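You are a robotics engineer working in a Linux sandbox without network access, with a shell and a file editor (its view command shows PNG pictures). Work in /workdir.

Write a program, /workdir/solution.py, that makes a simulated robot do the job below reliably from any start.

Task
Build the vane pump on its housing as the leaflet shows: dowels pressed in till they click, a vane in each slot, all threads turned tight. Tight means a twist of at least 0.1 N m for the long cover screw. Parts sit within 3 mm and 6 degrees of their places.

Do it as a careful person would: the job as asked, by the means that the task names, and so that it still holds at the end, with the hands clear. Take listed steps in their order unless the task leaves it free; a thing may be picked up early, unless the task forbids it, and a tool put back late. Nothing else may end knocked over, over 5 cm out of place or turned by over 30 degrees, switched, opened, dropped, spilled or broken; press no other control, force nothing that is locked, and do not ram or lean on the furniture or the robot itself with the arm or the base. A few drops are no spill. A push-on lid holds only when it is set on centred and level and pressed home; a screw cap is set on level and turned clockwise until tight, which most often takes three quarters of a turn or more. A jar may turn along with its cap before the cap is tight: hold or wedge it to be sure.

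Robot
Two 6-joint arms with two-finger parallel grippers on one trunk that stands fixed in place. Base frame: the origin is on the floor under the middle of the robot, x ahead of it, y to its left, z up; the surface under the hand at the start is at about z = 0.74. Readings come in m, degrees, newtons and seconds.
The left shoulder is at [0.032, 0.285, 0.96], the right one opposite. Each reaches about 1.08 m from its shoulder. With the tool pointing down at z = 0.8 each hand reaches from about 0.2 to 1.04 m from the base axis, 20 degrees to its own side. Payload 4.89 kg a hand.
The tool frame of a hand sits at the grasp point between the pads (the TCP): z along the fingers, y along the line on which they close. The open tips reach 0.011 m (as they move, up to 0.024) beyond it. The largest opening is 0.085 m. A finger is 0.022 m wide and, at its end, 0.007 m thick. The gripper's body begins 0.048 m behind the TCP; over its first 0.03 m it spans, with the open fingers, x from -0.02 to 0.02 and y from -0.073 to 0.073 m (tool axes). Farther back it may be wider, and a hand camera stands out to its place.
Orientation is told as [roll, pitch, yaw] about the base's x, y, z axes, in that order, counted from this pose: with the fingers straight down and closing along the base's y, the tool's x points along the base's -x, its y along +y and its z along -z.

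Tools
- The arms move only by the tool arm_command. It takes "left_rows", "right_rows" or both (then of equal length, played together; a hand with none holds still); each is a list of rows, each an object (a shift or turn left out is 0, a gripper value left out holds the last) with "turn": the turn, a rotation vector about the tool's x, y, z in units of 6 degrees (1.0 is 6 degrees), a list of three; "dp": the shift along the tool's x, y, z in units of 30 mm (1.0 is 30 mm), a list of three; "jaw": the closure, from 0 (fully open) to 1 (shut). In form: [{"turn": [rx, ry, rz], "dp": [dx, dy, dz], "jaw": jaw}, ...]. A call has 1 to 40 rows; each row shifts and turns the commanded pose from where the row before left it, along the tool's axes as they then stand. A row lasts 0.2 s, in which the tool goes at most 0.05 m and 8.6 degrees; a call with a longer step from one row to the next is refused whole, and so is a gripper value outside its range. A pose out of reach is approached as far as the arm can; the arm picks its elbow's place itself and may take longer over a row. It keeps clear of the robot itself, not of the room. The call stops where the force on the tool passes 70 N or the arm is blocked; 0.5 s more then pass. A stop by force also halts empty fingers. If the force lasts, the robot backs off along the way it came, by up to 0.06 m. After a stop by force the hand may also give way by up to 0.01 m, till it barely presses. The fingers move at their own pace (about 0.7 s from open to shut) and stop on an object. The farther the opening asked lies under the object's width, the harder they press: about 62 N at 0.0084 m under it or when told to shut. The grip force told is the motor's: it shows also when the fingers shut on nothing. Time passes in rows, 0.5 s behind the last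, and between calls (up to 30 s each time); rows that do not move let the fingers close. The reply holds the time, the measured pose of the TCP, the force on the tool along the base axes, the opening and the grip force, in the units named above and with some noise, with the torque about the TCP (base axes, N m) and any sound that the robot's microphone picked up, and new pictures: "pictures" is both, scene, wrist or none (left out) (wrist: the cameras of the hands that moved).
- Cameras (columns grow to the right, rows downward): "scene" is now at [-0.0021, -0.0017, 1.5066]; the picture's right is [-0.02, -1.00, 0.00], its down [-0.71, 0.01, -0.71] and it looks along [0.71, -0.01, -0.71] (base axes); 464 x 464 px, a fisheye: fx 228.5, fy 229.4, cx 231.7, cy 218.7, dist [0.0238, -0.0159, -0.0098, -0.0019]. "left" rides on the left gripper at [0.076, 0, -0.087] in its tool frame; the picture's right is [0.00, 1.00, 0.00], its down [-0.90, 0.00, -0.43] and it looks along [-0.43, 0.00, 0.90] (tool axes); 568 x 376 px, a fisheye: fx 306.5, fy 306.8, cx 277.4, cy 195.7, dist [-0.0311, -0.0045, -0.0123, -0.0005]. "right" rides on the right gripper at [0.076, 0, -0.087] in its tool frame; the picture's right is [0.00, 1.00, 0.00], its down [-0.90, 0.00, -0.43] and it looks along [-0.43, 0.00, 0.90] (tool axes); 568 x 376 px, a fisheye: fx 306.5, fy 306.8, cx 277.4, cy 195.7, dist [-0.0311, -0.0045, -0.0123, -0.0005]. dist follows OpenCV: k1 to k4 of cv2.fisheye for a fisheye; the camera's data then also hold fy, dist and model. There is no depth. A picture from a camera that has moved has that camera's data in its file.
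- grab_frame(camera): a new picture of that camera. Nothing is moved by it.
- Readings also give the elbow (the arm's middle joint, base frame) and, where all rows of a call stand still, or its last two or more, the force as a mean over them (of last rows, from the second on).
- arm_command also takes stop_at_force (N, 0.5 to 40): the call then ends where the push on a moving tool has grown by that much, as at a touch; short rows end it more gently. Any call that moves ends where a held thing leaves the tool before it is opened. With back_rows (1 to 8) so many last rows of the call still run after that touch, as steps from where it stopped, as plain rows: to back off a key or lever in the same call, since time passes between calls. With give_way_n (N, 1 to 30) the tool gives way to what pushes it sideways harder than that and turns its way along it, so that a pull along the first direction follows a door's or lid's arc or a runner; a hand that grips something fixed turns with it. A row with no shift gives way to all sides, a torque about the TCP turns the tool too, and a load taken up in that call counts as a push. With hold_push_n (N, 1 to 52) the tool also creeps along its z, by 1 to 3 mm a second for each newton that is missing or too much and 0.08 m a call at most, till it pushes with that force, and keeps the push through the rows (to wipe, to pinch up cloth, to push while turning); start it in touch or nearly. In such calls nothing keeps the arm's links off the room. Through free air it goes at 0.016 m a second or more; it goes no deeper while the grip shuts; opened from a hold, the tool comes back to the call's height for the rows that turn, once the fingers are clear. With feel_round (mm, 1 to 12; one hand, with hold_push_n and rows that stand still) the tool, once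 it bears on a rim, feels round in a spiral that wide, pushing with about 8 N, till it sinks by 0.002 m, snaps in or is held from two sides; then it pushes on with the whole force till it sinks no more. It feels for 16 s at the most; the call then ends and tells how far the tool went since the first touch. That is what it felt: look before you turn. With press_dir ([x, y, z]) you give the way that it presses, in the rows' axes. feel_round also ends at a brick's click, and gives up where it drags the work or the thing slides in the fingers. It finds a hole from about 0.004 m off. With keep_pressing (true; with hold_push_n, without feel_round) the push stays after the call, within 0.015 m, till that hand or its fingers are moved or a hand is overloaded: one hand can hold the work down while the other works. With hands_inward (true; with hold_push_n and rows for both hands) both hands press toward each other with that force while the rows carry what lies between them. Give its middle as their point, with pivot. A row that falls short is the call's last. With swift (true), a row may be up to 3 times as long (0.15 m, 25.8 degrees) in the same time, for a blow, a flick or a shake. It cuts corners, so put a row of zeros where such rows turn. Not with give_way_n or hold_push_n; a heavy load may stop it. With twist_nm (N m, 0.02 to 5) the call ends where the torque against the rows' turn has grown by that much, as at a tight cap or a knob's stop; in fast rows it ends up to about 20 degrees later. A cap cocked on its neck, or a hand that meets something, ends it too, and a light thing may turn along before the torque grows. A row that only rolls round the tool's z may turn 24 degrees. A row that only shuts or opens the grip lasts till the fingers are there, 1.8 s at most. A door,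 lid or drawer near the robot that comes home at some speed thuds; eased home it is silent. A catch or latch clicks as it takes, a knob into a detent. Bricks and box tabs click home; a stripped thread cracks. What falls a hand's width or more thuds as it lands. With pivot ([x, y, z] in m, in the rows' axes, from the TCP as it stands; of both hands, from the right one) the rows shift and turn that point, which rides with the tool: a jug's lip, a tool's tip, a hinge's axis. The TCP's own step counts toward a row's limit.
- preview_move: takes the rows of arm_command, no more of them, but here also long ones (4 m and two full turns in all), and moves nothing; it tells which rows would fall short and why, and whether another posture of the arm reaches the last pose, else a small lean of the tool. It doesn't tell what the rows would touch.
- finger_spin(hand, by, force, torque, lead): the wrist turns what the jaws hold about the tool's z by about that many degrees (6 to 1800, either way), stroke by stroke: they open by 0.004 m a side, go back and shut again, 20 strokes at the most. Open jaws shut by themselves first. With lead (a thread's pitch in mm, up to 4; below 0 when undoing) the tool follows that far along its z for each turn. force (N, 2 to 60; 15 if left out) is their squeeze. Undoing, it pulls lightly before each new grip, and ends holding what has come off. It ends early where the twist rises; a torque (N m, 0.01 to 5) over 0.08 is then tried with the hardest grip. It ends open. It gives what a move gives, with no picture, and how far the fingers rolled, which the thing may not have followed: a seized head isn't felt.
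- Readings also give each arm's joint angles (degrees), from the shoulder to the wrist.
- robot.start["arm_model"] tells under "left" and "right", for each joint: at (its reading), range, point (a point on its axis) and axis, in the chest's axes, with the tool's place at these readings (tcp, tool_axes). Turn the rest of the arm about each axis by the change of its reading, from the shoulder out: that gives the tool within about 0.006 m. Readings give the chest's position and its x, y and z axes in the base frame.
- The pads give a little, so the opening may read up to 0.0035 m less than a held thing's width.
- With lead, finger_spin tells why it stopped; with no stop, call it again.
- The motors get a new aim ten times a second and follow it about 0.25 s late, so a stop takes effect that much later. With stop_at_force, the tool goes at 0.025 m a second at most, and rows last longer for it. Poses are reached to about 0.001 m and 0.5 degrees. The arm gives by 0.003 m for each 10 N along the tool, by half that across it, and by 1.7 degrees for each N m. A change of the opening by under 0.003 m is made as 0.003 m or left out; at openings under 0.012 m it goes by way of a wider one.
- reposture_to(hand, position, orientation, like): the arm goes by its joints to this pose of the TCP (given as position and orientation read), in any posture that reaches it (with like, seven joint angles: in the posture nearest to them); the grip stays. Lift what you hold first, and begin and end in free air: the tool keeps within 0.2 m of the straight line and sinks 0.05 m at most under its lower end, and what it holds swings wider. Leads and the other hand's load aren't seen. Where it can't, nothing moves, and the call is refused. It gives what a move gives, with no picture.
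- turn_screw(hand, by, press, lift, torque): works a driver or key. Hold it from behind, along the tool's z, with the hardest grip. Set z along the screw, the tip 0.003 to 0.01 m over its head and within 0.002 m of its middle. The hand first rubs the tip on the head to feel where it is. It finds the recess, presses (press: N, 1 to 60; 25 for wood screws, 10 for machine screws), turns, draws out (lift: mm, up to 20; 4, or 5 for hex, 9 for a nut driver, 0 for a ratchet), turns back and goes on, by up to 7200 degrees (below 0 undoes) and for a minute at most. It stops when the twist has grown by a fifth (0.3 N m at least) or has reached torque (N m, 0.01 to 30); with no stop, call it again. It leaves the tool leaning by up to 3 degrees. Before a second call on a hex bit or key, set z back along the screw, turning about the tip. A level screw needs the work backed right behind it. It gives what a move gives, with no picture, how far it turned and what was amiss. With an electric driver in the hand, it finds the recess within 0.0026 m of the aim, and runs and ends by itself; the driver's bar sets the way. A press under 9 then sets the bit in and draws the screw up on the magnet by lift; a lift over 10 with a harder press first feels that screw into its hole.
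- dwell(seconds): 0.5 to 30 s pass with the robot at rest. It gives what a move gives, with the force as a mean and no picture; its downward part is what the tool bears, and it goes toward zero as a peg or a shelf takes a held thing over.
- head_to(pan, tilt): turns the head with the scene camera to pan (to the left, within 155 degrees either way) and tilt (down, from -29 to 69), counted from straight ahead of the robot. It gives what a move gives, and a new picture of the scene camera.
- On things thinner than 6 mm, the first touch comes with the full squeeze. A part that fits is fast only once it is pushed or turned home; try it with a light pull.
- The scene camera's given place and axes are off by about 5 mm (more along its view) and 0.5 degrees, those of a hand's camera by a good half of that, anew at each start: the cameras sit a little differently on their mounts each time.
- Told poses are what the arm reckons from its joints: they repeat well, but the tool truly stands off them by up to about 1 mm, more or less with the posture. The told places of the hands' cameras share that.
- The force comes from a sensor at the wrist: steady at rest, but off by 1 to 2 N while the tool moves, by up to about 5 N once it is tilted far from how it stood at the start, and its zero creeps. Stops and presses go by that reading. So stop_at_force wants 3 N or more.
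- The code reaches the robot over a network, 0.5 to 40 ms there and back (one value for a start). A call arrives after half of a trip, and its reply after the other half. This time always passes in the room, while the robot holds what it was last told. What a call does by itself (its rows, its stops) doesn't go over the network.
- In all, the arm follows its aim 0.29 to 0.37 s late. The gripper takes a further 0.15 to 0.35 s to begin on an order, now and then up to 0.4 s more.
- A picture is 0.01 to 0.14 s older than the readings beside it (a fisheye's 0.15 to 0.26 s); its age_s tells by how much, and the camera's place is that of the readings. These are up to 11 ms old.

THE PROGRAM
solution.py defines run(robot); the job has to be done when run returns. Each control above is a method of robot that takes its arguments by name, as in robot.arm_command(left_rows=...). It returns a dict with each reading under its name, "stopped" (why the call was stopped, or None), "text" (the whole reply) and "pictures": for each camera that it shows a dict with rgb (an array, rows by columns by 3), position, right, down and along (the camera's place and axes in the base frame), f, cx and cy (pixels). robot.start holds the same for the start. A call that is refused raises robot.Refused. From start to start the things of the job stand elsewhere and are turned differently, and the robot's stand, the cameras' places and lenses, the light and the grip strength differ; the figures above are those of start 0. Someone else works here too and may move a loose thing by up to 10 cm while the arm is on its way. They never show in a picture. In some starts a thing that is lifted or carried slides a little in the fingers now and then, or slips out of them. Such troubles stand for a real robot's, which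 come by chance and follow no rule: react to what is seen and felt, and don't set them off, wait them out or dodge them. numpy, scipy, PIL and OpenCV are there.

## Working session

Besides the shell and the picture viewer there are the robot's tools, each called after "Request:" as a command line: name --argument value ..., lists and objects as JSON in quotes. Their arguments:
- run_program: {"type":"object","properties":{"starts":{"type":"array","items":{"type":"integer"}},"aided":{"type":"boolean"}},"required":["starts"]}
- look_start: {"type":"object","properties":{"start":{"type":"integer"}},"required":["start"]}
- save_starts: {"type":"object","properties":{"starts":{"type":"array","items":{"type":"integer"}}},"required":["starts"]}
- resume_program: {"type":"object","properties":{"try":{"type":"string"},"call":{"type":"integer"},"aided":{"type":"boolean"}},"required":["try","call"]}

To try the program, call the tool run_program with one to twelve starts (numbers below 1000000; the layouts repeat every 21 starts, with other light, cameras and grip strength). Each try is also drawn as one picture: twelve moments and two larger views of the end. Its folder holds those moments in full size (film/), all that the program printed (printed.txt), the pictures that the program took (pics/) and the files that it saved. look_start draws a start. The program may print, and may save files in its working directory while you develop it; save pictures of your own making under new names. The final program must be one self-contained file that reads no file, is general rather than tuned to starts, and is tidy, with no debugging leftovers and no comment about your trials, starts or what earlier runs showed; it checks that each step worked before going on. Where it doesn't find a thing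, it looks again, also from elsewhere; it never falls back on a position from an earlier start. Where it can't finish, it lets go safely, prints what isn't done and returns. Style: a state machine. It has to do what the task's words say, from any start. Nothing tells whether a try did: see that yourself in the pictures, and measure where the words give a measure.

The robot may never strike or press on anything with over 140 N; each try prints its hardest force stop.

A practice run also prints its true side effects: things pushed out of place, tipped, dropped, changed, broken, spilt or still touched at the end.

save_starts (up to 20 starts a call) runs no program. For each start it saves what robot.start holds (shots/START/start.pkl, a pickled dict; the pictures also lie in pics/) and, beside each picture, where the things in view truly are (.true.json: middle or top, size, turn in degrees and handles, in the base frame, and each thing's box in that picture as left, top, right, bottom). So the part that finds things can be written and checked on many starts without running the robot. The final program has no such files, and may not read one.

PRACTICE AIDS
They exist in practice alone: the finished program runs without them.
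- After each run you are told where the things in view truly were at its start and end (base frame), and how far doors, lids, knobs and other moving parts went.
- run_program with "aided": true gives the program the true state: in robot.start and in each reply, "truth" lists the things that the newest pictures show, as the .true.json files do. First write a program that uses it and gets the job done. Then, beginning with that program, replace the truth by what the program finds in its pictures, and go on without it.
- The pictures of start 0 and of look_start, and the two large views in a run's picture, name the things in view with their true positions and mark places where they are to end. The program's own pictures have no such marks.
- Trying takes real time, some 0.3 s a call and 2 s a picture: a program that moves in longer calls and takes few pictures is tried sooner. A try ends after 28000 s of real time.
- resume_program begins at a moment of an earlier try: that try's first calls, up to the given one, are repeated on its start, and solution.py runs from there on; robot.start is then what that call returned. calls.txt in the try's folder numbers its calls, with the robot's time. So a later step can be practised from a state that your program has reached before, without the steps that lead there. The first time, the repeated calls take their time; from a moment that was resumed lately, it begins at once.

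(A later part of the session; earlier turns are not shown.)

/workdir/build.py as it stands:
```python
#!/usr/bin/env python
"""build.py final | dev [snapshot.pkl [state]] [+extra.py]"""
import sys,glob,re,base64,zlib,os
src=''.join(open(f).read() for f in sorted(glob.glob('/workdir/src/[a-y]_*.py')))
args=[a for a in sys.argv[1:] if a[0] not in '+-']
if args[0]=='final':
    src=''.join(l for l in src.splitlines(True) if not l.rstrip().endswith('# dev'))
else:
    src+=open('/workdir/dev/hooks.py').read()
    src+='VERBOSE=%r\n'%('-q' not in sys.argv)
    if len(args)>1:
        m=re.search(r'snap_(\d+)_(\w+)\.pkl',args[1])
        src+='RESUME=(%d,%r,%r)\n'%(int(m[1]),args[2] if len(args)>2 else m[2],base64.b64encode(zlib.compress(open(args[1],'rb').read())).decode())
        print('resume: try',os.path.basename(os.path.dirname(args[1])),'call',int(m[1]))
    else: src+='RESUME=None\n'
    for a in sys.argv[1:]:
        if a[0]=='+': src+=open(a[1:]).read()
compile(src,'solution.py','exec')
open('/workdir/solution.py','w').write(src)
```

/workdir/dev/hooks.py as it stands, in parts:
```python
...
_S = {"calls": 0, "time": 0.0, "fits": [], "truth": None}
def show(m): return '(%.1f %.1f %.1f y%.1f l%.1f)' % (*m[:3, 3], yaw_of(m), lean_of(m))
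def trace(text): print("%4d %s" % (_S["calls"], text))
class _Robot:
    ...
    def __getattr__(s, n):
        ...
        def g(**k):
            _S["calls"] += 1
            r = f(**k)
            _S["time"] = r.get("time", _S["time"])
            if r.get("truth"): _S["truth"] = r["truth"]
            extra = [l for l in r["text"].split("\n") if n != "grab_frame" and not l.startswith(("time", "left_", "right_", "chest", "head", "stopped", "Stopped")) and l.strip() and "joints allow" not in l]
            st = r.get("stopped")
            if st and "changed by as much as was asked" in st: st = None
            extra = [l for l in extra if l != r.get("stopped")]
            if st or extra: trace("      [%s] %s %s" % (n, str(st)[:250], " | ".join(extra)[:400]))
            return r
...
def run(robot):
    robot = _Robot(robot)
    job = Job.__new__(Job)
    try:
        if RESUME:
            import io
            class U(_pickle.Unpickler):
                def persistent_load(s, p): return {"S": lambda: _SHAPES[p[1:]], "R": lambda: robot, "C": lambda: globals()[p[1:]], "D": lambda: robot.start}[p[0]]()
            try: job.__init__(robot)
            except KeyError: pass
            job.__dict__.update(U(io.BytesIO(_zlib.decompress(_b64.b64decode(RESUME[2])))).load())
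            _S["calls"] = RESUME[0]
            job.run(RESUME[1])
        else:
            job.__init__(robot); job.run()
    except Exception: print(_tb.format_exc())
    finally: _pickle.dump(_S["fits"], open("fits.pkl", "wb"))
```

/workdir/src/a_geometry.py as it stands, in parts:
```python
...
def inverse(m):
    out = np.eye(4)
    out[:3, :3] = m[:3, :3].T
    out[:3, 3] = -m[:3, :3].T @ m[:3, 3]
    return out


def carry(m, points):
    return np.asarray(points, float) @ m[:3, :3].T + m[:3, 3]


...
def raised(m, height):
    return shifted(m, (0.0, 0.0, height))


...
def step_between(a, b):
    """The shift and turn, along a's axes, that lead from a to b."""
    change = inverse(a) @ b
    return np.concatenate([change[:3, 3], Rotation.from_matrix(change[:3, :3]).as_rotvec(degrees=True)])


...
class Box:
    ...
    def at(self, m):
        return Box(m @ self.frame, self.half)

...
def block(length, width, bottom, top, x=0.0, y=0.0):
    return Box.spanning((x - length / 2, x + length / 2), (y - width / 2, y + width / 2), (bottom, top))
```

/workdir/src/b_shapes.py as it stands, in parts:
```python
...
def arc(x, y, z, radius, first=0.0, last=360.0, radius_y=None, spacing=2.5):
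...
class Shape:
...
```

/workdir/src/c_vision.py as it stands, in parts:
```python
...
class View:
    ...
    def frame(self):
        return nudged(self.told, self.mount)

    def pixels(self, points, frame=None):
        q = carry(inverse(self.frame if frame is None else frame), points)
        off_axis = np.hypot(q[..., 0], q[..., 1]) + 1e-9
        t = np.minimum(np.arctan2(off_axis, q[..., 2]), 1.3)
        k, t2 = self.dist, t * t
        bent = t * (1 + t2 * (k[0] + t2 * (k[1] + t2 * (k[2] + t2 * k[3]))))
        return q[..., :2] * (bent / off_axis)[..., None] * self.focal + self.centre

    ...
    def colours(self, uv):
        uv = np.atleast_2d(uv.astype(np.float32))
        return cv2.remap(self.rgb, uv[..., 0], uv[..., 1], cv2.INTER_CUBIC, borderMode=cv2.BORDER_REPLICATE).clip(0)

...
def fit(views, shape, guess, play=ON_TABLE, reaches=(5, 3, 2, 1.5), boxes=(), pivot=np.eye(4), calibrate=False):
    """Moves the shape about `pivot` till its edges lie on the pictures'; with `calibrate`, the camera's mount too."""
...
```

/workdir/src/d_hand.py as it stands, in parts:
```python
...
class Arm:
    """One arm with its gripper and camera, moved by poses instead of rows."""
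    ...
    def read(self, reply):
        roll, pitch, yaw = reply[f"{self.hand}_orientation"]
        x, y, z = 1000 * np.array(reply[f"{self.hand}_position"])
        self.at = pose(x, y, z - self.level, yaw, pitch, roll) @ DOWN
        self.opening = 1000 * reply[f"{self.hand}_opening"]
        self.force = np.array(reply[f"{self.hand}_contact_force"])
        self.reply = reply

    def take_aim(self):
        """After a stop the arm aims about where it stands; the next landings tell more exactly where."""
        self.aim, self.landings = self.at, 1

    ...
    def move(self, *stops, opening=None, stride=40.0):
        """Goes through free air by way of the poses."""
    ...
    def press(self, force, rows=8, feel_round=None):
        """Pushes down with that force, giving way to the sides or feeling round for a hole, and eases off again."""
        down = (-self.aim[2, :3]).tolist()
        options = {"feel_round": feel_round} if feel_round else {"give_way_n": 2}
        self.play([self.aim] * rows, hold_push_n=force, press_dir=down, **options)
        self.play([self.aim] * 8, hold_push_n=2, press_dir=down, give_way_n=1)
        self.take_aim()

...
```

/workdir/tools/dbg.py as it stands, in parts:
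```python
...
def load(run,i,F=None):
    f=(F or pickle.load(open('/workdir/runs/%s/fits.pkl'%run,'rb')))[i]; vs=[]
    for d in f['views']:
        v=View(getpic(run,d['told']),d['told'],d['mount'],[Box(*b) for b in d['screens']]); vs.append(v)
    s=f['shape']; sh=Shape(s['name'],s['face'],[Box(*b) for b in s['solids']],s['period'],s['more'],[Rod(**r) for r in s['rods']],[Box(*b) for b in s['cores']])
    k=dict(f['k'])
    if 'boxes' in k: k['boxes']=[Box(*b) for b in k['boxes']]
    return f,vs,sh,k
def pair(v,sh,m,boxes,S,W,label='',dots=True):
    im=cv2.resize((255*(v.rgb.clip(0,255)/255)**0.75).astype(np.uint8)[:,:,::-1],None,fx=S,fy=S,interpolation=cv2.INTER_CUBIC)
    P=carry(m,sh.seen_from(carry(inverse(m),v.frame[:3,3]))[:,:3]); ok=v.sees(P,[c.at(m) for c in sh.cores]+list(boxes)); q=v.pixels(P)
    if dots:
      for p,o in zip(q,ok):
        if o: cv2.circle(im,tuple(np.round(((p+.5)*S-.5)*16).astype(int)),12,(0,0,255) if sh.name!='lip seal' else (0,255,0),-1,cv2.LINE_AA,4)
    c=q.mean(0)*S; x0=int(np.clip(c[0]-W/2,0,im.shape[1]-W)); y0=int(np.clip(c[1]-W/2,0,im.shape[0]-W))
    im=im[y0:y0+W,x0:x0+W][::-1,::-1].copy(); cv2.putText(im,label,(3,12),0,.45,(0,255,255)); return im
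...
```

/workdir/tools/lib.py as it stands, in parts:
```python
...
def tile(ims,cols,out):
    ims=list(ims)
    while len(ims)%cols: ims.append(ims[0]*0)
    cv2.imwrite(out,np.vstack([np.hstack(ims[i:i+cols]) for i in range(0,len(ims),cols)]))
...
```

```bash
cd /workdir; python - <<'E'
p='dev/hooks.py'; s=open(p).read()
s=s.replace('''def trace(text): print("%4d %s" % (_S["calls"], text))''','''_LOG = open("log.txt", "w", buffering=1)
def trace(text): _LOG.write("%4d %s\\n" % (_S["calls"], text))''')
s=s.replace('''and "joints allow" not in l]''','''and "joints allow" not in l and "stops so far" not in l]''')
s=s.replace('''    except Exception: print(_tb.format_exc())''','''    except Exception as e: trace(_tb.format_exc()); print("EXC", repr(e))''')
open(p,'w').write(s)
E
for s in 0 1 3; do echo "--- $s"; awk '/== seal/{f=1} /== dowel/{f=0} f' runs/023_start$s/printed.txt | grep -v "stops so far\|locate\|settle" | cut -c1-110; done; grep -B6 -A3 -m1 "70 N" runs/023_start1/printed.txt | cut -c1-200; grep "mount\|touch" runs/023_start[013]/printed.txt | cut -c1-130
```

```text
--- 0
  78 == seal  t=159 cpu=37
  78    plan left take (977.0 448.1 767.9 y-0.0 l6.0) put (700.0 -119.2 799.8 y-30.5 l6.0)
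  85    gripped lip seal opening 23.2 off [-0.17  0.   -0.17 -0.   -0.    0.  ] F [0.4 0.  0.1]
  88    stack [ 0.15  0.01 -0.03  0.    0.   -0.02]
  88    in hand [-0.77  0.07 -0.05  0.    0.17 -0.  ] 0.50
  90    in hand [-0.15  0.09 -0.04  0.01 -0.19 -0.  ] 0.51
  98    over [ 0.85 -0.1   7.7  -0.    0.1   0.12] F [ 0.  -0.5  0.6] T [0.09, -0.01, 0.01] open 23.2
 103    tips over [ 0.32 -0.01  7.8 ] [ 0.1 -0.3  0.1]
 104       push [-0.1 -0.  -0.1] [-1.7  0.9  5.4]
 105       push [ 0.   0.2 -0.3] [-2.9  2.8 10.8]
 106       push [ 0.1  0.4 -0.5] [-2.2  3.5 16. ]
 107       push [ 0.2  0.5 -0.4] [-4.   4.5 21.6]
 108       push [ 0.2  0.5 -0.5] [-2.4  4.7 27.2]
 109       push [ 0.2  0.7 -0.6] [-3.6  5.5 32.8]
 110       push [ 0.2  0.7 -0.8] [-3.6  7.4 39.2]
 111       push [ 0.2  0.8 -0.9] [-5.4  8.6 44.7]
 112       push [ 0.4  0.7 -1.1] [-4.2  9.  49.8]
 113       push [ 0.3  0.8 -1.2] [-3.3  9.7 54. ]
 114       push [ 0.3  0.8 -1.3] [-5.2 11.  59.7]
 115    seal left 6.52
--- 1
  66 == seal  t=136 cpu=33
  66    plan left take (944.9 214.2 767.9 y0.0 l6.0) put (711.2 54.7 799.9 y-21.9 l6.0)
  73    gripped lip seal opening 24.0 off [-0.39  0.   -0.04  0.    0.    0.  ] F [-0.3  0.1  0.6]
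  76    stack [ 0.86 -0.   -0.05  0.01 -0.    0.02]
  76    in hand [ 0.19  0.01 -0.02  0.   -0.03 -0.  ] 0.49
  78    in hand [ 0.19  0.02 -0.02 -0.   -0.    0.  ] 0.53
  82    over [ 0.44 -0.2   6.8   0.    0.1  -0.13] F [0.  0.3 0.5] T [-0.05, -0.05, 0.02] open 24.0
  87    tips over [-0.23  0.15  6.1 ] [ 0.  -0.1  0.6]
  88       push [ 0.2  0.  -0.2] [-1.5  0.6  6.2]
  89       push [ 0.3 -0.1 -1.6] [-2.1  0.9  9.1]
  90       push [ 0.2  0.  -4.7] [ 0.2 -1.2  8.5]
  91       push [-0.  -0.1 -6.6] [-0.4  1.5 12.4]
  92       push [-0.  -0.1 -6.6] [-1.9 -0.4 18.3]
  93       push [-0.  -0.1 -6.6] [-3.5  0.4 24.1]
  94       push [ 0.  -0.1 -6.7] [-5.   1.  30.3]
  95    seal left -0.60
--- 3
  79 == seal  t=162 cpu=37
  79    plan left take (942.5 83.1 768.4 y-20.0 l10.0) put (694.0 2.9 800.4 y-20.4 l10.0)
  87    gripped lip seal opening 23.8 off [-0.34  0.    0.1  -0.   -0.1  -0.  ] F [0.6 0.  0.2]
  90    stack [ 0.23  0.51 -0.07  0.    0.    0.03]
  90    in hand [ 0.19  0.11  0.    0.    0.06 -0.  ] 0.46
  92    in hand [ 0.2   0.11  0.01  0.    0.22 -0.  ] 0.60
  96    over [-0.13  0.36  8.1   0.09 -0.03 -0.02] F [0.9 0.  0.2] T [-0.01, 0.1, -0.01] open 23.8
 101    tips over [ 0.05 -0.25  8.  ] [0.2 0.2 0.3]
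 102       push [-0.   0.  -0.1] [-1.6  1.   5.9]
 103       push [-0.5 -0.1 -0.5] [-3.6  1.7 11.2]
 104       push [-0.4 -0.2 -0.5] [-4.  -0.1 17.8]
 105       push [-0.3 -0.2 -0.6] [-5.6  0.6 23.7]
 106       push [-1.  -1.4 -2.7] [-7.8 -1.5 26.4]
 107       push [-0.9 -1.4 -2.7] [-7.  -3.1 31.8]
 108       push [-1.  -1.3 -2.7] [-9.  -4.6 39.3]
 109       push [-1.  -1.3 -2.8] [-10.6  -3.9  45.3]
 110       push [-0.9 -1.3 -2.8] [-11.9  -5.8  50.9]
 111       push [-0.9 -1.3 -2.8] [-11.   -5.2  56.4]
 112    seal left 5.20
 122       push [-0.  -0.1 -0.2] [0.9 0.3 5.9]
 123       push [ 0.6 -0.5 -0.4] [-0.3  0.2 11.3]
 124       push [ 0.2  0.2 -0.5] [ 0.4  0.2 16.4]
 125       push [ 1.  -0.3 -0.6] [ 0.7  0.2 21.9]
 126       push [ 0.6  0.3 -1.8] [ 0.6  0.7 25.2]
 127       push [ 1.  -0.4 -1.8] [ 0.2  0.1 32.5]
 128       [arm_command] stopped in row 4 (left hand): the force on the tool passed its limit at 70 N (the readings are from after the stop); the commanded pose is now the measured one heard: snap | s
 129       [arm_command] None stops so far: 1, the hardest at 70 N
 129    dowel left -0.30
 130       [arm_command] None stops so far: 1, the hardest at 70 N
runs/023_start0/printed.txt:  57    touch -0.03 F [ 0.1 -0.6  1.1] stopped in row 12 (right hand): the force on the tool changed b
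runs/023_start0/printed.txt:  58    right mount [ 0.97  0.02  3.49 -0.23 -0.07  0.16] (701.8 -120.6 740.0 y-30.6 l0.1) support 0.8
runs/023_start0/printed.txt:  77    touch -0.43 F [ 0.2 -0.4  0.1] stopped in row 15 (left hand): the force on the tool changed by
runs/023_start0/printed.txt:  78    left mount [ 2.96  0.76 -3.82  0.02  0.36  0.2 ] (702.2 -120.5 740.0 y-30.5 l0.0) support 0.83
runs/023_start1/printed.txt:  45    touch -0.53 F [-0.2 -0.2  1.4] stopped in row 12 (left hand): the force on the tool changed by
runs/023_start1/printed.txt:  46    left mount [-2.14 -0.44  0.13 -0.16  0.31  0.16] (714.3 53.9 740.0 y23.1 l0.0) support 0.79 vi
runs/023_start1/printed.txt:  65    touch -0.93 F [-0.8  0.2  1.3] stopped in row 15 (right hand): the force on the tool changed b
runs/023_start1/printed.txt:  66    right mount [-2.11  1.84  0.93 -0.28 -0.12  0.36] (713.5 53.7 740.0 y23.1 l0.1) support 0.78 v
runs/023_start3/printed.txt:  58    touch -0.83 F [-0.5 -0.1  0.8] stopped in row 14 (left hand): the force on the tool changed by
runs/023_start3/printed.txt:  59    left mount [ 1.69 -1.78 -4.67 -0.12  0.27  0.07] (697.4 0.9 740.0 y179.7 l0.1) support 0.74 vi
runs/023_start3/printed.txt:  78    touch -0.43 F [ 0.6 -0.2 -0.2] stopped in row 14 (right hand): the force on the tool changed b
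runs/023_start3/printed.txt:  79    right mount [-3.27 -1.63  1.31 -0.08  0.29 -0.06] (697.9 1.4 740.0 y179.6 l0.0) support 0.77 v
```

```bash
cd /workdir/tools; cat > t9.py <<'E'
from dbg import *
ims=[]
for R in ('023_start0','023_start1','023_start3'):
  F=pickle.load(open('/workdir/runs/%s/fits.pkl'%R,'rb'))
  for i,f in enumerate(F):
    if f['shape']['name']=='lip seal' and len(f['views'])==1:
      f,vs,sh,k=load(R,i,F); v=vs[0]
      out=[]
      for r0,r1 in [(7.0,10.3)]:
        S=Shape('s',np.vstack([arc(0,0,8,r,spacing=1.0) for r in (r0,r1)]),[block(24,24,0,8)],period=0)
        m=fit(vs,S,f['pose'],play=(3,3,.01,.01,.01,.01),reaches=(2,1.5,1.5))
      def scan(z,rs,a0,a1):
        eye=carry(inverse(m.pose),v.frame[:3,3]); t=np.degrees(np.arctan2(eye[1],eye[0]))
        prof=np.array([v.colours(v.pixels(carry(m.pose,arc(0,0,z,r,t+a0,t+a1,spacing=0.2)[:,:3])))[0].mean(0) for r in rs])
        g=np.linalg.norm(prof[2:]-prof[:-2],axis=1); pk=[j for j in range(1,len(g)-1) if g[j]>g[j-1] and g[j]>=g[j+1] and g[j]>5]
        return [round(float(rs[j+1]),2) for j in pk]
      rs=np.arange(5,13.5,0.05)
      print(R,i,'pivot' in k,np.round(step_between(f['pose'],m.pose)[:2],2),round(m.support,2),'top',scan(8,rs,0,360),'side',scan(7,rs[100:],85,95),scan(7,rs[100:],-95,-85),'far7.2',scan(7.2,rs[100:],160,200),'foot0',scan(0,rs[100:],-25,25),'foot1',scan(1,rs[100:],-25,25))
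E
python t9.py
```

```text
023_start0 33 False [-0.33 -0.08] 1.0 top [5.45, 5.6, 5.85, 6.05, 6.2, 6.4, 6.65, 6.85, 7.0, 7.2, 7.4, 7.55, 9.05, 9.25, 9.45, 9.6, 9.75, 9.9, 10.1, 10.3, 10.45, 11.1, 11.8, 12.45, 12.55, 12.7, 12.85, 13.05, 13.2] side [10.5, 10.65, 11.15, 11.9, 12.2] [10.15, 10.35, 10.8, 11.1, 11.95, 12.3, 12.65, 12.75] far7.2 [10.1, 10.5, 10.7, 11.15, 11.3, 11.7, 12.05, 12.15, 12.3, 12.45, 12.75, 12.9] foot0 [11.1, 11.25, 11.85] foot1 [11.6, 12.4]
023_start0 34 False [-0.13 -0.05] 0.77 top [6.1, 6.75, 7.05, 7.2, 7.8, 9.5, 9.65, 10.05, 10.3, 11.15, 12.25, 12.75] side [10.15, 10.25, 10.7, 10.8, 10.95, 11.15, 11.7, 11.85, 11.95, 12.1] [10.1, 10.25, 10.4, 10.55, 10.7, 11.2, 11.35, 11.75, 11.85, 12.05, 12.25, 12.5, 12.7] far7.2 [10.4, 10.6, 10.75, 10.9, 11.1, 11.7, 11.85, 12.05, 12.3, 12.5] foot0 [11.35] foot1 [11.5, 11.6, 11.75, 11.85, 12.1]
023_start0 36 True [-0.04  0.11] 0.62 top [6.95, 7.1, 8.05, 8.4, 10.05, 10.6, 11.45, 12.1] side [10.15, 10.25, 10.4, 10.65, 11.65] [10.15, 10.6] far7.2 [10.1, 10.25, 11.1, 11.3, 11.45, 11.65, 12.25] foot0 [11.55, 11.7, 11.85, 12.0, 12.1, 12.25, 12.4, 12.55, 12.7] foot1 [11.85, 12.25, 12.4, 12.55, 12.7, 12.85, 12.95]
023_start0 37 True [0.39 0.03] 0.58 top [6.45, 7.0, 7.55, 7.85, 8.1, 8.55, 9.75, 10.3, 11.15, 11.8, 13.2, 13.35] side [10.15, 10.4, 10.65] [10.25, 10.45, 10.65] far7.2 [10.25, 10.35, 10.6, 11.3, 11.5, 11.65, 11.85, 12.45] foot0 [11.7, 11.85, 12.0, 12.25, 12.4, 12.5, 12.9, 13.05, 13.2, 13.35] foot1 [12.05, 12.2, 12.35, 12.5, 12.65, 12.8, 12.95]
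023_start1 31 False [-0.5 -0. ] 1.0 top [5.55, 5.75, 5.85, 6.1, 6.3, 6.45, 6.6, 6.75, 7.0, 7.15, 7.3, 7.45, 7.6, 7.85, 7.95, 9.3, 9.75, 9.95, 10.05, 10.2, 10.4, 10.55, 10.65, 10.8, 10.95, 11.15, 11.3, 11.4, 11.55, 11.9, 12.05, 12.6, 12.7, 12.85] side [10.25, 10.45, 10.85, 12.15] [10.7, 11.3, 11.95, 12.6] far7.2 [10.15, 10.4, 10.65, 11.45] foot0 [11.1, 11.55, 11.7, 11.9] foot1 [10.1, 11.75, 12.45]
023_start1 32 False [-0.18 -0.06] 0.94 top [6.0, 6.5, 6.65, 6.95, 7.1, 7.45, 7.65, 8.2, 9.3, 9.65, 9.85, 10.35, 10.9, 12.55, 12.95] side [10.15, 10.5, 10.95, 11.45, 11.9, 12.35] [10.1, 10.35, 10.45, 10.7, 11.75, 11.85, 12.25] far7.2 [10.1, 10.2, 10.4, 10.55, 10.8, 10.9, 11.05, 11.2, 11.4, 11.5] foot0 [] foot1 [12.05]
023_start1 34 True [ 0.4  -0.01] 0.62 top [5.85, 6.35, 6.9, 7.9, 8.5, 9.6, 10.15, 10.6, 11.1] side [10.1, 10.2, 10.4, 10.55, 10.95, 11.85] [10.25, 10.5, 10.65, 11.05] far7.2 [10.1, 10.25, 10.35, 10.95, 11.1, 11.35, 11.5, 11.6, 11.75, 11.9] foot0 [11.05, 11.2, 11.4, 11.5, 11.65, 11.85, 12.15] foot1 [11.4, 11.55, 11.85, 12.0, 12.3, 12.5, 13.05]
023_start1 35 True [ 0.33 -0.01] 0.68 top [5.15, 6.3, 6.85, 7.4, 7.9, 8.45, 9.55, 10.0, 10.55, 11.05] side [10.15, 10.4, 10.55, 10.9] [10.15, 10.3, 10.45, 10.6, 10.9, 11.05] far7.2 [10.1, 10.25, 10.4, 10.5, 11.25, 11.4, 11.55, 11.65, 11.8] foot0 [11.2, 11.45, 11.6, 11.7, 11.95, 12.2, 12.45] foot1 [11.85, 12.25, 12.4, 12.9]
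023_start3 33 False [-0.43  0.06] 1.0 top [5.55, 5.95, 6.35, 6.8, 7.05, 7.15, 7.5, 7.8, 9.3, 9.6, 9.9, 10.05, 10.15, 10.5, 10.75, 11.05, 11.4, 11.5, 12.2, 12.4, 12.7, 12.95, 13.2] side [10.25, 10.5, 10.9, 11.1, 11.8, 12.0, 12.45, 12.55] [10.3, 10.4, 10.75, 11.1, 11.7, 12.05, 12.35, 12.5, 13.0] far7.2 [10.3, 10.55, 10.75, 10.95, 11.2, 11.45, 11.7, 12.2, 12.3, 12.45, 12.65] foot0 [10.35, 10.7, 11.4, 11.55] foot1 [11.35, 11.55, 11.65, 12.0, 12.2]
023_start3 34 False [0.18 0.05] 0.96 top [5.35, 5.75, 6.0, 6.15, 6.4, 6.55, 6.8, 6.95, 7.1, 7.35, 7.5, 7.65, 7.8, 7.95, 8.1, 8.25, 8.4, 9.55, 9.7, 9.85, 10.05, 10.2, 10.4, 10.6, 10.75, 12.4, 12.55, 12.85, 13.05, 13.25] side [10.1, 10.3, 10.45, 10.55, 10.75, 10.95, 11.4, 11.5, 11.7, 11.85, 12.0, 12.15, 12.35, 12.45] [10.15, 10.3, 10.5, 10.7, 11.65, 11.8, 12.0, 12.2, 12.6, 12.75] far7.2 [10.45, 10.6, 10.9, 11.35, 12.1] foot0 [10.85, 11.35, 11.5] foot1 [11.7, 11.8, 12.3, 12.4]
023_start3 36 True [0.44 0.01] 0.58 top [6.0, 6.15, 6.4, 6.55, 6.7, 7.3, 7.5, 7.65, 7.8, 7.95, 8.15, 8.3, 8.45, 9.55, 9.8, 10.0, 10.15, 10.4, 10.65, 10.8, 11.0, 11.25] side [10.1, 10.25, 10.6, 10.95, 11.9, 13.25] [10.1, 10.6, 11.0, 11.85] far7.2 [10.25, 10.4, 11.6, 11.75, 11.9, 12.3, 13.15, 13.3] foot0 [10.25, 10.35, 10.9, 11.15, 11.55, 12.15] foot1 [11.2, 11.35, 11.6, 11.9, 12.2, 12.35, 12.5]
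023_start3 37 True [0.44 0.08] 0.61 top [5.1, 5.35, 5.5, 6.15, 6.3, 6.45, 6.6, 6.75, 7.3, 7.5, 7.65, 7.8, 7.95, 8.1, 8.3, 9.5, 9.75, 9.95, 10.1, 10.3, 10.55, 10.7, 10.9, 11.2] side [10.1, 10.45, 10.6, 11.05, 11.85] [10.45, 10.95] far7.2 [10.5, 11.9, 12.35, 13.25] foot0 [10.85, 11.1, 11.25, 11.45] foot1 [11.8, 12.2, 12.45]
```

```bash
cd /workdir/tools; cat > t9.py <<'E'
from dbg import *
ims=[]
S=Shape('lip seal',np.vstack([arc(0,0,8,r,spacing=2.0) for r in (7.0,10.3)]),[block(24,24,0,8)],period=0)
for R in ('023_start0','023_start3'):
  F=pickle.load(open('/workdir/runs/%s/fits.pkl'%R,'rb'))
  for i in (34,36,37):
      f,vs,sh,k=load(R,i,F); v=vs[0]
      m=fit(vs,S,f['guess'],**k)
      print(R,i,np.round(step_between(f['guess'],m.pose),2),round(m.support,2))
      ims.append(pair(v,S,m.pose,(),5,360,'%d'%i))
tile(ims,3,'/workdir/view/a.png')
E
python t9.py
```

```text
023_start0 34 [ 0.31  0.17 -0.02  0.    0.    0.  ] 0.83
023_start0 36 [ 0.67  0.05  0.14 -0.   -0.38  0.  ] 0.69
023_start0 37 [ 0.52  0.04  0.11 -0.01 -0.36 -0.  ] 0.55
023_start3 34 [ 0.15 -0.11 -0.04  0.    0.    0.  ] 0.96
023_start3 36 [ 0.27  0.07  0.05 -0.04 -0.08 -0.  ] 0.71
023_start3 37 [ 0.2   0.15  0.02  0.05  0.13 -0.  ] 0.59
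```

View /workdir/view/a.png

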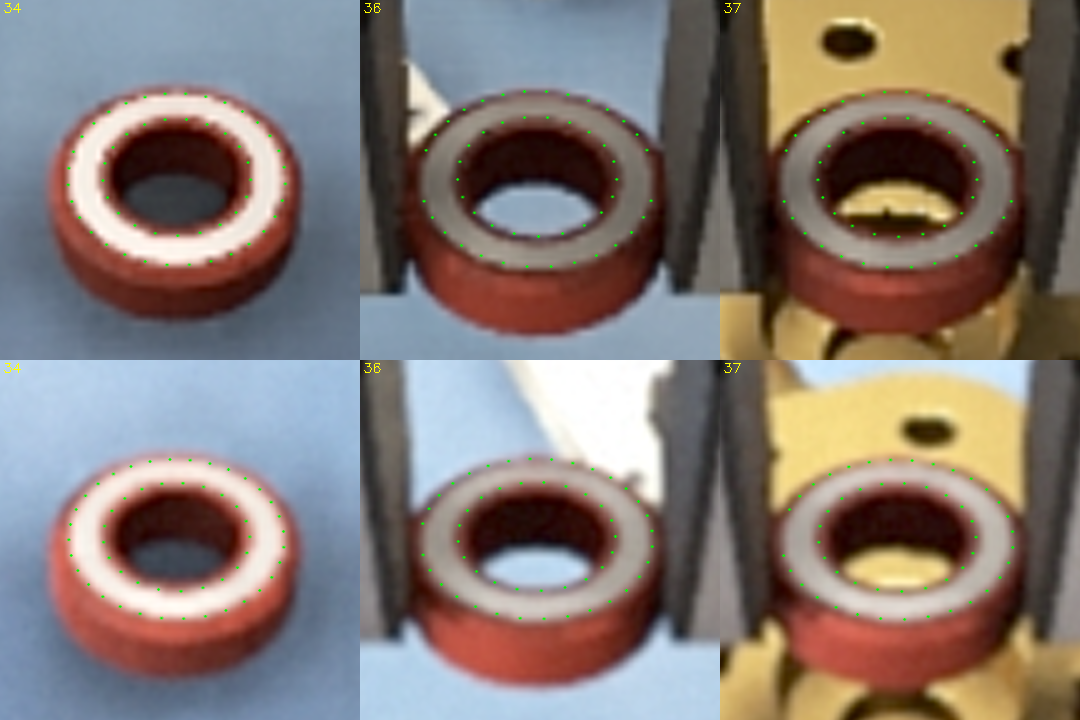

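```bash
cd /workdir; cat > dev/x1.py <<'E'
def tr(name):
    return [ (np.round(1000*np.array(t['centre'])).tolist(), t['yaw'], t['tilt']) for t in (_S['truth'] or []) if name in t['name']]
def trace(t): print(t[:260])
def run(robot):
    robot=_Robot(robot); arm=Arm.__new__(Arm); arm.robot,arm.hand,arm.side,arm.level,arm.clicks=robot,'left',1,0,0; arm.read(robot.start); arm.take_aim()
    p0=arm.at
    def lk(t): robot.grab_frame(camera='left'); print(t,np.round(arm.at[:3,3]-p0[:3,3],1),arm.force,tr('seal'),tr('housing'))
    lk('start')
    arm.press(25,feel_round=2); lk('round')
    arm.press(40); lk('press')
    arm.move(raised(arm.aim,30)); lk('up')
E
./build.py dev +dev/x1.py
```

```text
(no output)
```

Request:
resume_program --try "023_start0" --call 103 --aided true

```text
start 0: the program ran to its end; ended at 218 s after 9 calls; force stops 0; side effects: none; picture: runs/024_start0/film.png
truly, at the start (base frame, m): vane pump housing middle [0.76, -0.256, 0.757], turned -158.0 degrees; lip seal middle [0.979, 0.449, 0.744], turned 163.0 degrees; bronze port plate middle [0.737, 0.361, 0.744], turned -107.0 degrees; cam ring middle [0.747, -0.01, 0.75], turned -33.0 degrees; slotted rotor middle [0.715, 0.138, 0.765], turned 98.0 degrees; carbon vane middle [0.84, -0.08, 0.754], turned 0.0 degrees; carbon vane middle [0.84, -0.12, 0.754], turned 0.0 degrees; carbon vane middle [0.84, -0.16, 0.754], turned 0.0 degrees; carbon vane middle [0.88, -0.08, 0.754], turned 0.0 degrees; carbon vane middle [0.88, -0.12, 0.754], turned 0.0 degrees; carbon vane middle [0.88, -0.16, 0.754], turned 0.0 degrees; vane pump cover middle [0.838, 0.147, 0.752], turned -127.0 degrees; stepped dowel middle [0.87, 0.358, 0.776], turned -90.0 degrees; stepped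 dowel middle [0.87, 0.324, 0.776], turned -90.0 degrees; long cover screw middle [0.87, -0.23, 0.768], turned -90.0 degrees; long cover screw middle [0.87, -0.27, 0.768], turned -90.0 degrees
truly, at the end (base frame, m): vane pump housing middle [0.702, -0.121, 0.757], turned 149.0 degrees; lip seal middle [0.702, -0.12, 0.77], turned 133.0 degrees; bronze port plate middle [0.737, 0.361, 0.744], turned -107.0 degrees; cam ring middle [0.747, -0.01, 0.75], turned -33.0 degrees; slotted rotor middle [0.715, 0.138, 0.765], turned 98.0 degrees; carbon vane middle [0.84, -0.08, 0.754], turned 0.0 degrees; carbon vane middle [0.84, -0.12, 0.754], turned 0.0 degrees; carbon vane middle [0.84, -0.16, 0.754], turned 0.0 degrees; carbon vane middle [0.88, -0.08, 0.754], turned 0.0 degrees; carbon vane middle [0.88, -0.12, 0.754], turned 0.0 degrees; carbon vane middle [0.88, -0.16, 0.754], turned 0.0 degrees; vane pump cover middle [0.838, 0.147, 0.752], turned -127.0 degrees; stepped dowel middle [0.87, 0.358, 0.776], turned -90.0 degrees; stepped dowel middle [0.87, 0.324, 0.776], turned -90.0 degrees; long cover screw middle [0.87, -0.23, 0.768], turned -90.0 degrees; electric cross screwdriver middle [0.85, -0.371, 0.899], turned 0.0 degrees
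truly, parts that move: electric cross screwdriver shaft turns from 0 (shut) to 360 (open) degrees: 0 at the start, 0 to 0 on the way, 0 at the end; way bar (green end pushed in: it drives in; red: o slides from -5 (shut) to 5 (open) mm: 5 at the start, 5 to 5 on the way, 5 at the end
start [0. 0. 0.] [ 0.1 -0.3  0.1] [([703.0, -121.0, 778.0], 133.0, 2)] [([702.0, -120.0, 757.0], 149.0, 0)]
      [arm_command] stopped in row 8 (left hand): it sank and bears again, or is held from two sides; the commanded pose is now the measured one the left tool went since the first touch: [-0.0014, 0.0007, -0.0078]
round [-1.5  0.7 -7.8] [ 0.3 -0.2  0.4] [([702.0, -120.0, 770.0], 133.0, 0)] [([702.0, -121.0, 757.0], 149.0, 0)]
press [-1.9  1.1 -7.9] [ 1.2 -0.7  2.4] [([702.0, -120.0, 770.0], 133.0, 1)] [([702.0, -121.0, 757.0], 149.0, 0)]
up [-1.7  1.2 21. ] [ 0.9  0.4 -0.8] [([702.0, -120.0, 770.0], 133.0, 1)] [([702.0, -121.0, 757.0], 149.0, 0)]
```

Request:
resume_program --try "023_start3" --call 101 --aided true

```text
start 3: the program ran to its end; ended at 215 s after 9 calls; force stops 0; side effects: none; picture: runs/025_start3/film.png
truly, at the start (base frame, m): vane pump housing middle [0.809, 0.035, 0.757], turned 125.0 degrees; lip seal middle [0.947, 0.083, 0.744], turned 124.0 degrees; bronze port plate middle [0.942, 0.229, 0.744], turned 95.0 degrees; cam ring middle [0.675, 0.291, 0.75], turned 22.0 degrees; slotted rotor middle [0.71, 0.17, 0.765], turned 32.0 degrees; carbon vane middle [0.84, -0.08, 0.754], turned 0.0 degrees; carbon vane middle [0.84, -0.12, 0.754], turned 0.0 degrees; carbon vane middle [0.84, -0.16, 0.754], turned 0.0 degrees; carbon vane middle [0.88, -0.12, 0.754], turned 0.0 degrees; carbon vane middle [0.88, -0.16, 0.754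], turned 0.0 degrees; vane pump cover middle [0.685, -0.141, 0.752], turned -23.0 degrees; stepped dowel middle [0.87, 0.358, 0.776], turned -90.0 degrees; stepped dowel middle [0.87, 0.324, 0.776], turned -90.0 degrees; long cover screw middle [0.87, -0.23, 0.768], turned -90.0 degrees; long cover screw middle [0.87, -0.27, 0.768], turned -90.0 degrees; electric cross screwdriver middle [0.85, -0.371, 0.899], turned 0.0 degrees
truly, at the end (base frame, m): vane pump housing middle [0.698, 0.001, 0.757], turned 180.0 degrees; lip seal middle [0.698, 0.002, 0.77], turned 124.0 degrees; bronze port plate middle [0.942, 0.229, 0.744], turned 95.0 degrees; cam ring middle [0.675, 0.291, 0.75], turned 22.0 degrees; slotted rotor middle [0.71, 0.17, 0.765], turned 32.0 degrees; carbon vane middle [0.84, -0.08, 0.754], turned 0.0 degrees; carbon vane middle [0.84, -0.12, 0.754], turned 0.0 degrees; carbon vane middle [0.84, -0.16, 0.754], turned 0.0 degrees; carbon vane middle [0.88, -0.08, 0.754], turned 0.0 degrees; carbon vane middle [0.88, -0.12, 0.754], turned 0.0 degrees; carbon vane middle [0.88, -0.16, 0.754], turned 0.0 degrees; vane pump cover middle [0.685, -0.141, 0.752], turned -23.0 degrees; stepped dowel middle [0.87, 0.358, 0.776], turned -90.0 degrees; stepped dowel middle [0.87, 0.324, 0.776], turned -90.0 degrees; long cover screw middle [0.87, -0.23, 0.768], turned -90.0 degrees; electric cross screwdriver middle [0.85, -0.371, 0.899], turned 0.0 degrees
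truly, parts that move: electric cross screwdriver shaft turns from 0 (shut) to 360 (open) degrees: 0 at the start, 0 to 0 on the way, 0 at the end; way bar (green end pushed in: it drives in; red: o slides from -5 (shut) to 5 (open) mm: 5 at the start, 5 to 5 on the way, 5 at the end
start [0. 0. 0.] [0.2 0.2 0.3] [([698.0, 2.0, 777.0], 122.0, 6)] [([698.0, 1.0, 757.0], 180.0, 0)]
      [arm_command] stopped in row 8 (left hand): it sank and bears again, or is held from two sides; the commanded pose is now the measured one the left tool went since the first touch: [-0.0015, 0.0, -0.008]
round [-1.8  0.  -8.1] [-0.7  0.4  3.2] [([698.0, 1.0, 770.0], 124.0, 1)] [([698.0, 1.0, 757.0], 180.0, 0)]
press [-3.   0.6 -8.1] [ 0.  -0.3  0.8] [([698.0, 2.0, 769.0], 124.0, 0)] [([698.0, 1.0, 757.0], 180.0, 0)]
up [-2.7  0.  21.5] [-1.2  0.2 -0.3] [([698.0, 2.0, 770.0], 124.0, 0)] [([698.0, 1.0, 757.0], 180.0, 0)]
```

```bash
cd /workdir; ls; wc -l src/*; cat build.py; cat dev/hooks.py
```

```text
build.py
dev
pics
runs
shots
solution.py
src
start0
tools
view
  130 src/a_geometry.py
  137 src/b_shapes.py
  209 src/c_vision.py
  201 src/d_hand.py
  112 src/e_bench.py
   90 src/f_finding.py
  174 src/g_handling.py
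  273 src/h_job.py
 1326 total
#!/usr/bin/env python
"""build.py final | dev [snapshot.pkl [state]] [+extra.py]"""
import sys,glob,re,base64,zlib,os
src=''.join(open(f).read() for f in sorted(glob.glob('/workdir/src/[a-y]_*.py')))
args=[a for a in sys.argv[1:] if a[0] not in '+-']
if args[0]=='final':
    src=''.join(l for l in src.splitlines(True) if not l.rstrip().endswith('# dev'))
else:
    src+=open('/workdir/dev/hooks.py').read()
    src+='VERBOSE=%r\n'%('-q' not in sys.argv)
    if len(args)>1:
        m=re.search(r'snap_(\d+)_(\w+)\.pkl',args[1])
        src+='RESUME=(%d,%r,%r)\n'%(int(m[1]),args[2] if len(args)>2 else m[2],base64.b64encode(zlib.compress(open(args[1],'rb').read())).decode())
        print('resume: try',os.path.basename(os.path.dirname(args[1])),'call',int(m[1]))
    else: src+='RESUME=None\n'
    for a in sys.argv[1:]:
        if a[0]=='+': src+=open(a[1:]).read()
compile(src,'solution.py','exec')
open('/workdir/solution.py','w').write(src)


# ---- development hooks
import pickle as _pickle, base64 as _b64, zlib as _zlib, traceback as _tb, time as _time
_S = {"calls": 0, "time": 0.0, "fits": [], "truth": None}
def show(m): return '(%.1f %.1f %.1f y%.1f l%.1f)' % (*m[:3, 3], yaw_of(m), lean_of(m))
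_LOG = open("log.txt", "w", buffering=1)
def trace(text): _LOG.write("%4d %s\n" % (_S["calls"], text))
class _Robot:
    def __init__(s, r): s._r = r; s.start = r.start; s.Refused = r.Refused
    def __getattr__(s, n):
        f = getattr(s._r, n)
        def g(**k):
            _S["calls"] += 1
            r = f(**k)
            _S["time"] = r.get("time", _S["time"])
            if r.get("truth"): _S["truth"] = r["truth"]
            extra = [l for l in r["text"].split("\n") if n != "grab_frame" and not l.startswith(("time", "left_", "right_", "chest", "head", "stopped", "Stopped")) and l.strip() and "joints allow" not in l and "stops so far" not in l]
            st = r.get("stopped")
            if st and "changed by as much as was asked" in st: st = None
            extra = [l for l in extra if l != r.get("stopped")]
            if st or extra: trace("      [%s] %s %s" % (n, str(st)[:250], " | ".join(extra)[:400]))
            return r
        return g
_view_init = View.__init__
def _vi(self, *a): _view_init(self, *a); self.call = _S["calls"]
View.__init__ = _vi
_fit = fit
def _shape_data(sh): return dict(name=sh.name, face=sh.face, more=sh.more, period=sh.period, rods=[vars(r) for r in sh.rods], solids=[(b.frame, b.half) for b in sh.solids], cores=[(b.frame, b.half) for b in sh.cores])
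def fit(views, shape, guess, **k):
    vs = [dict(call=v.call, told=v.told.copy(), mount=v.mount.copy(), screens=[(b.frame, b.half) for b in v.screens]) for v in views]
    r = _fit(views, shape, guess, **k)
    if "boxes" in k: k = dict(k, boxes=[(b.frame, b.half) for b in k["boxes"]])
    _S["fits"].append(dict(call=_S["calls"], views=vs, shape=_shape_data(shape), guess=guess.copy(), k=k, pose=r.pose.copy(), support=r.support, seen=r.seen))
    if len(views) == 1 and VERBOSE: trace("      fit#%d %s sup %.2f seen %.2f" % (len(_S["fits"]) - 1, shape.name, r.support, r.seen))
    return r
_SHAPES = {v.name: v for v in list(globals().values()) if isinstance(v, Shape)}
class _P(_pickle.Pickler):
    def persistent_id(s, o):
        if isinstance(o, Shape) and _SHAPES.get(o.name) is o: return "S" + o.name
        if isinstance(o, _Robot): return "R"
        if isinstance(o, type) and o.__name__ in globals() and globals()[o.__name__] is o and o.__module__ == __name__: return "C" + o.__name__
        if isinstance(o, dict) and "text" in o and "stopped" in o: return "D"
def snapshot(job, state):
    trace("== %s  t=%.0f cpu=%.0f" % (state, _S["time"], _time.process_time()))
    with open("snap_%04d_%s.pkl" % (_S["calls"], state), "wb") as f: _P(f).dump(job.__dict__)
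def run(robot):
    robot = _Robot(robot)
    job = Job.__new__(Job)
    try:
        if RESUME:
            import io
            class U(_pickle.Unpickler):
                def persistent_load(s, p): return {"S": lambda: _SHAPES[p[1:]], "R": lambda: robot, "C": lambda: globals()[p[1:]], "D": lambda: robot.start}[p[0]]()
            try: job.__init__(robot)
            except KeyError: pass
            job.__dict__.update(U(io.BytesIO(_zlib.decompress(_b64.b64decode(RESUME[2])))).load())
            _S["calls"] = RESUME[0]
            job.run(RESUME[1])
        else:
            job.__init__(robot); job.run()
    except Exception as e: trace(_tb.format_exc()); print("EXC", repr(e))
    finally: _pickle.dump(_S["fits"], open("fits.pkl", "wb"))
```

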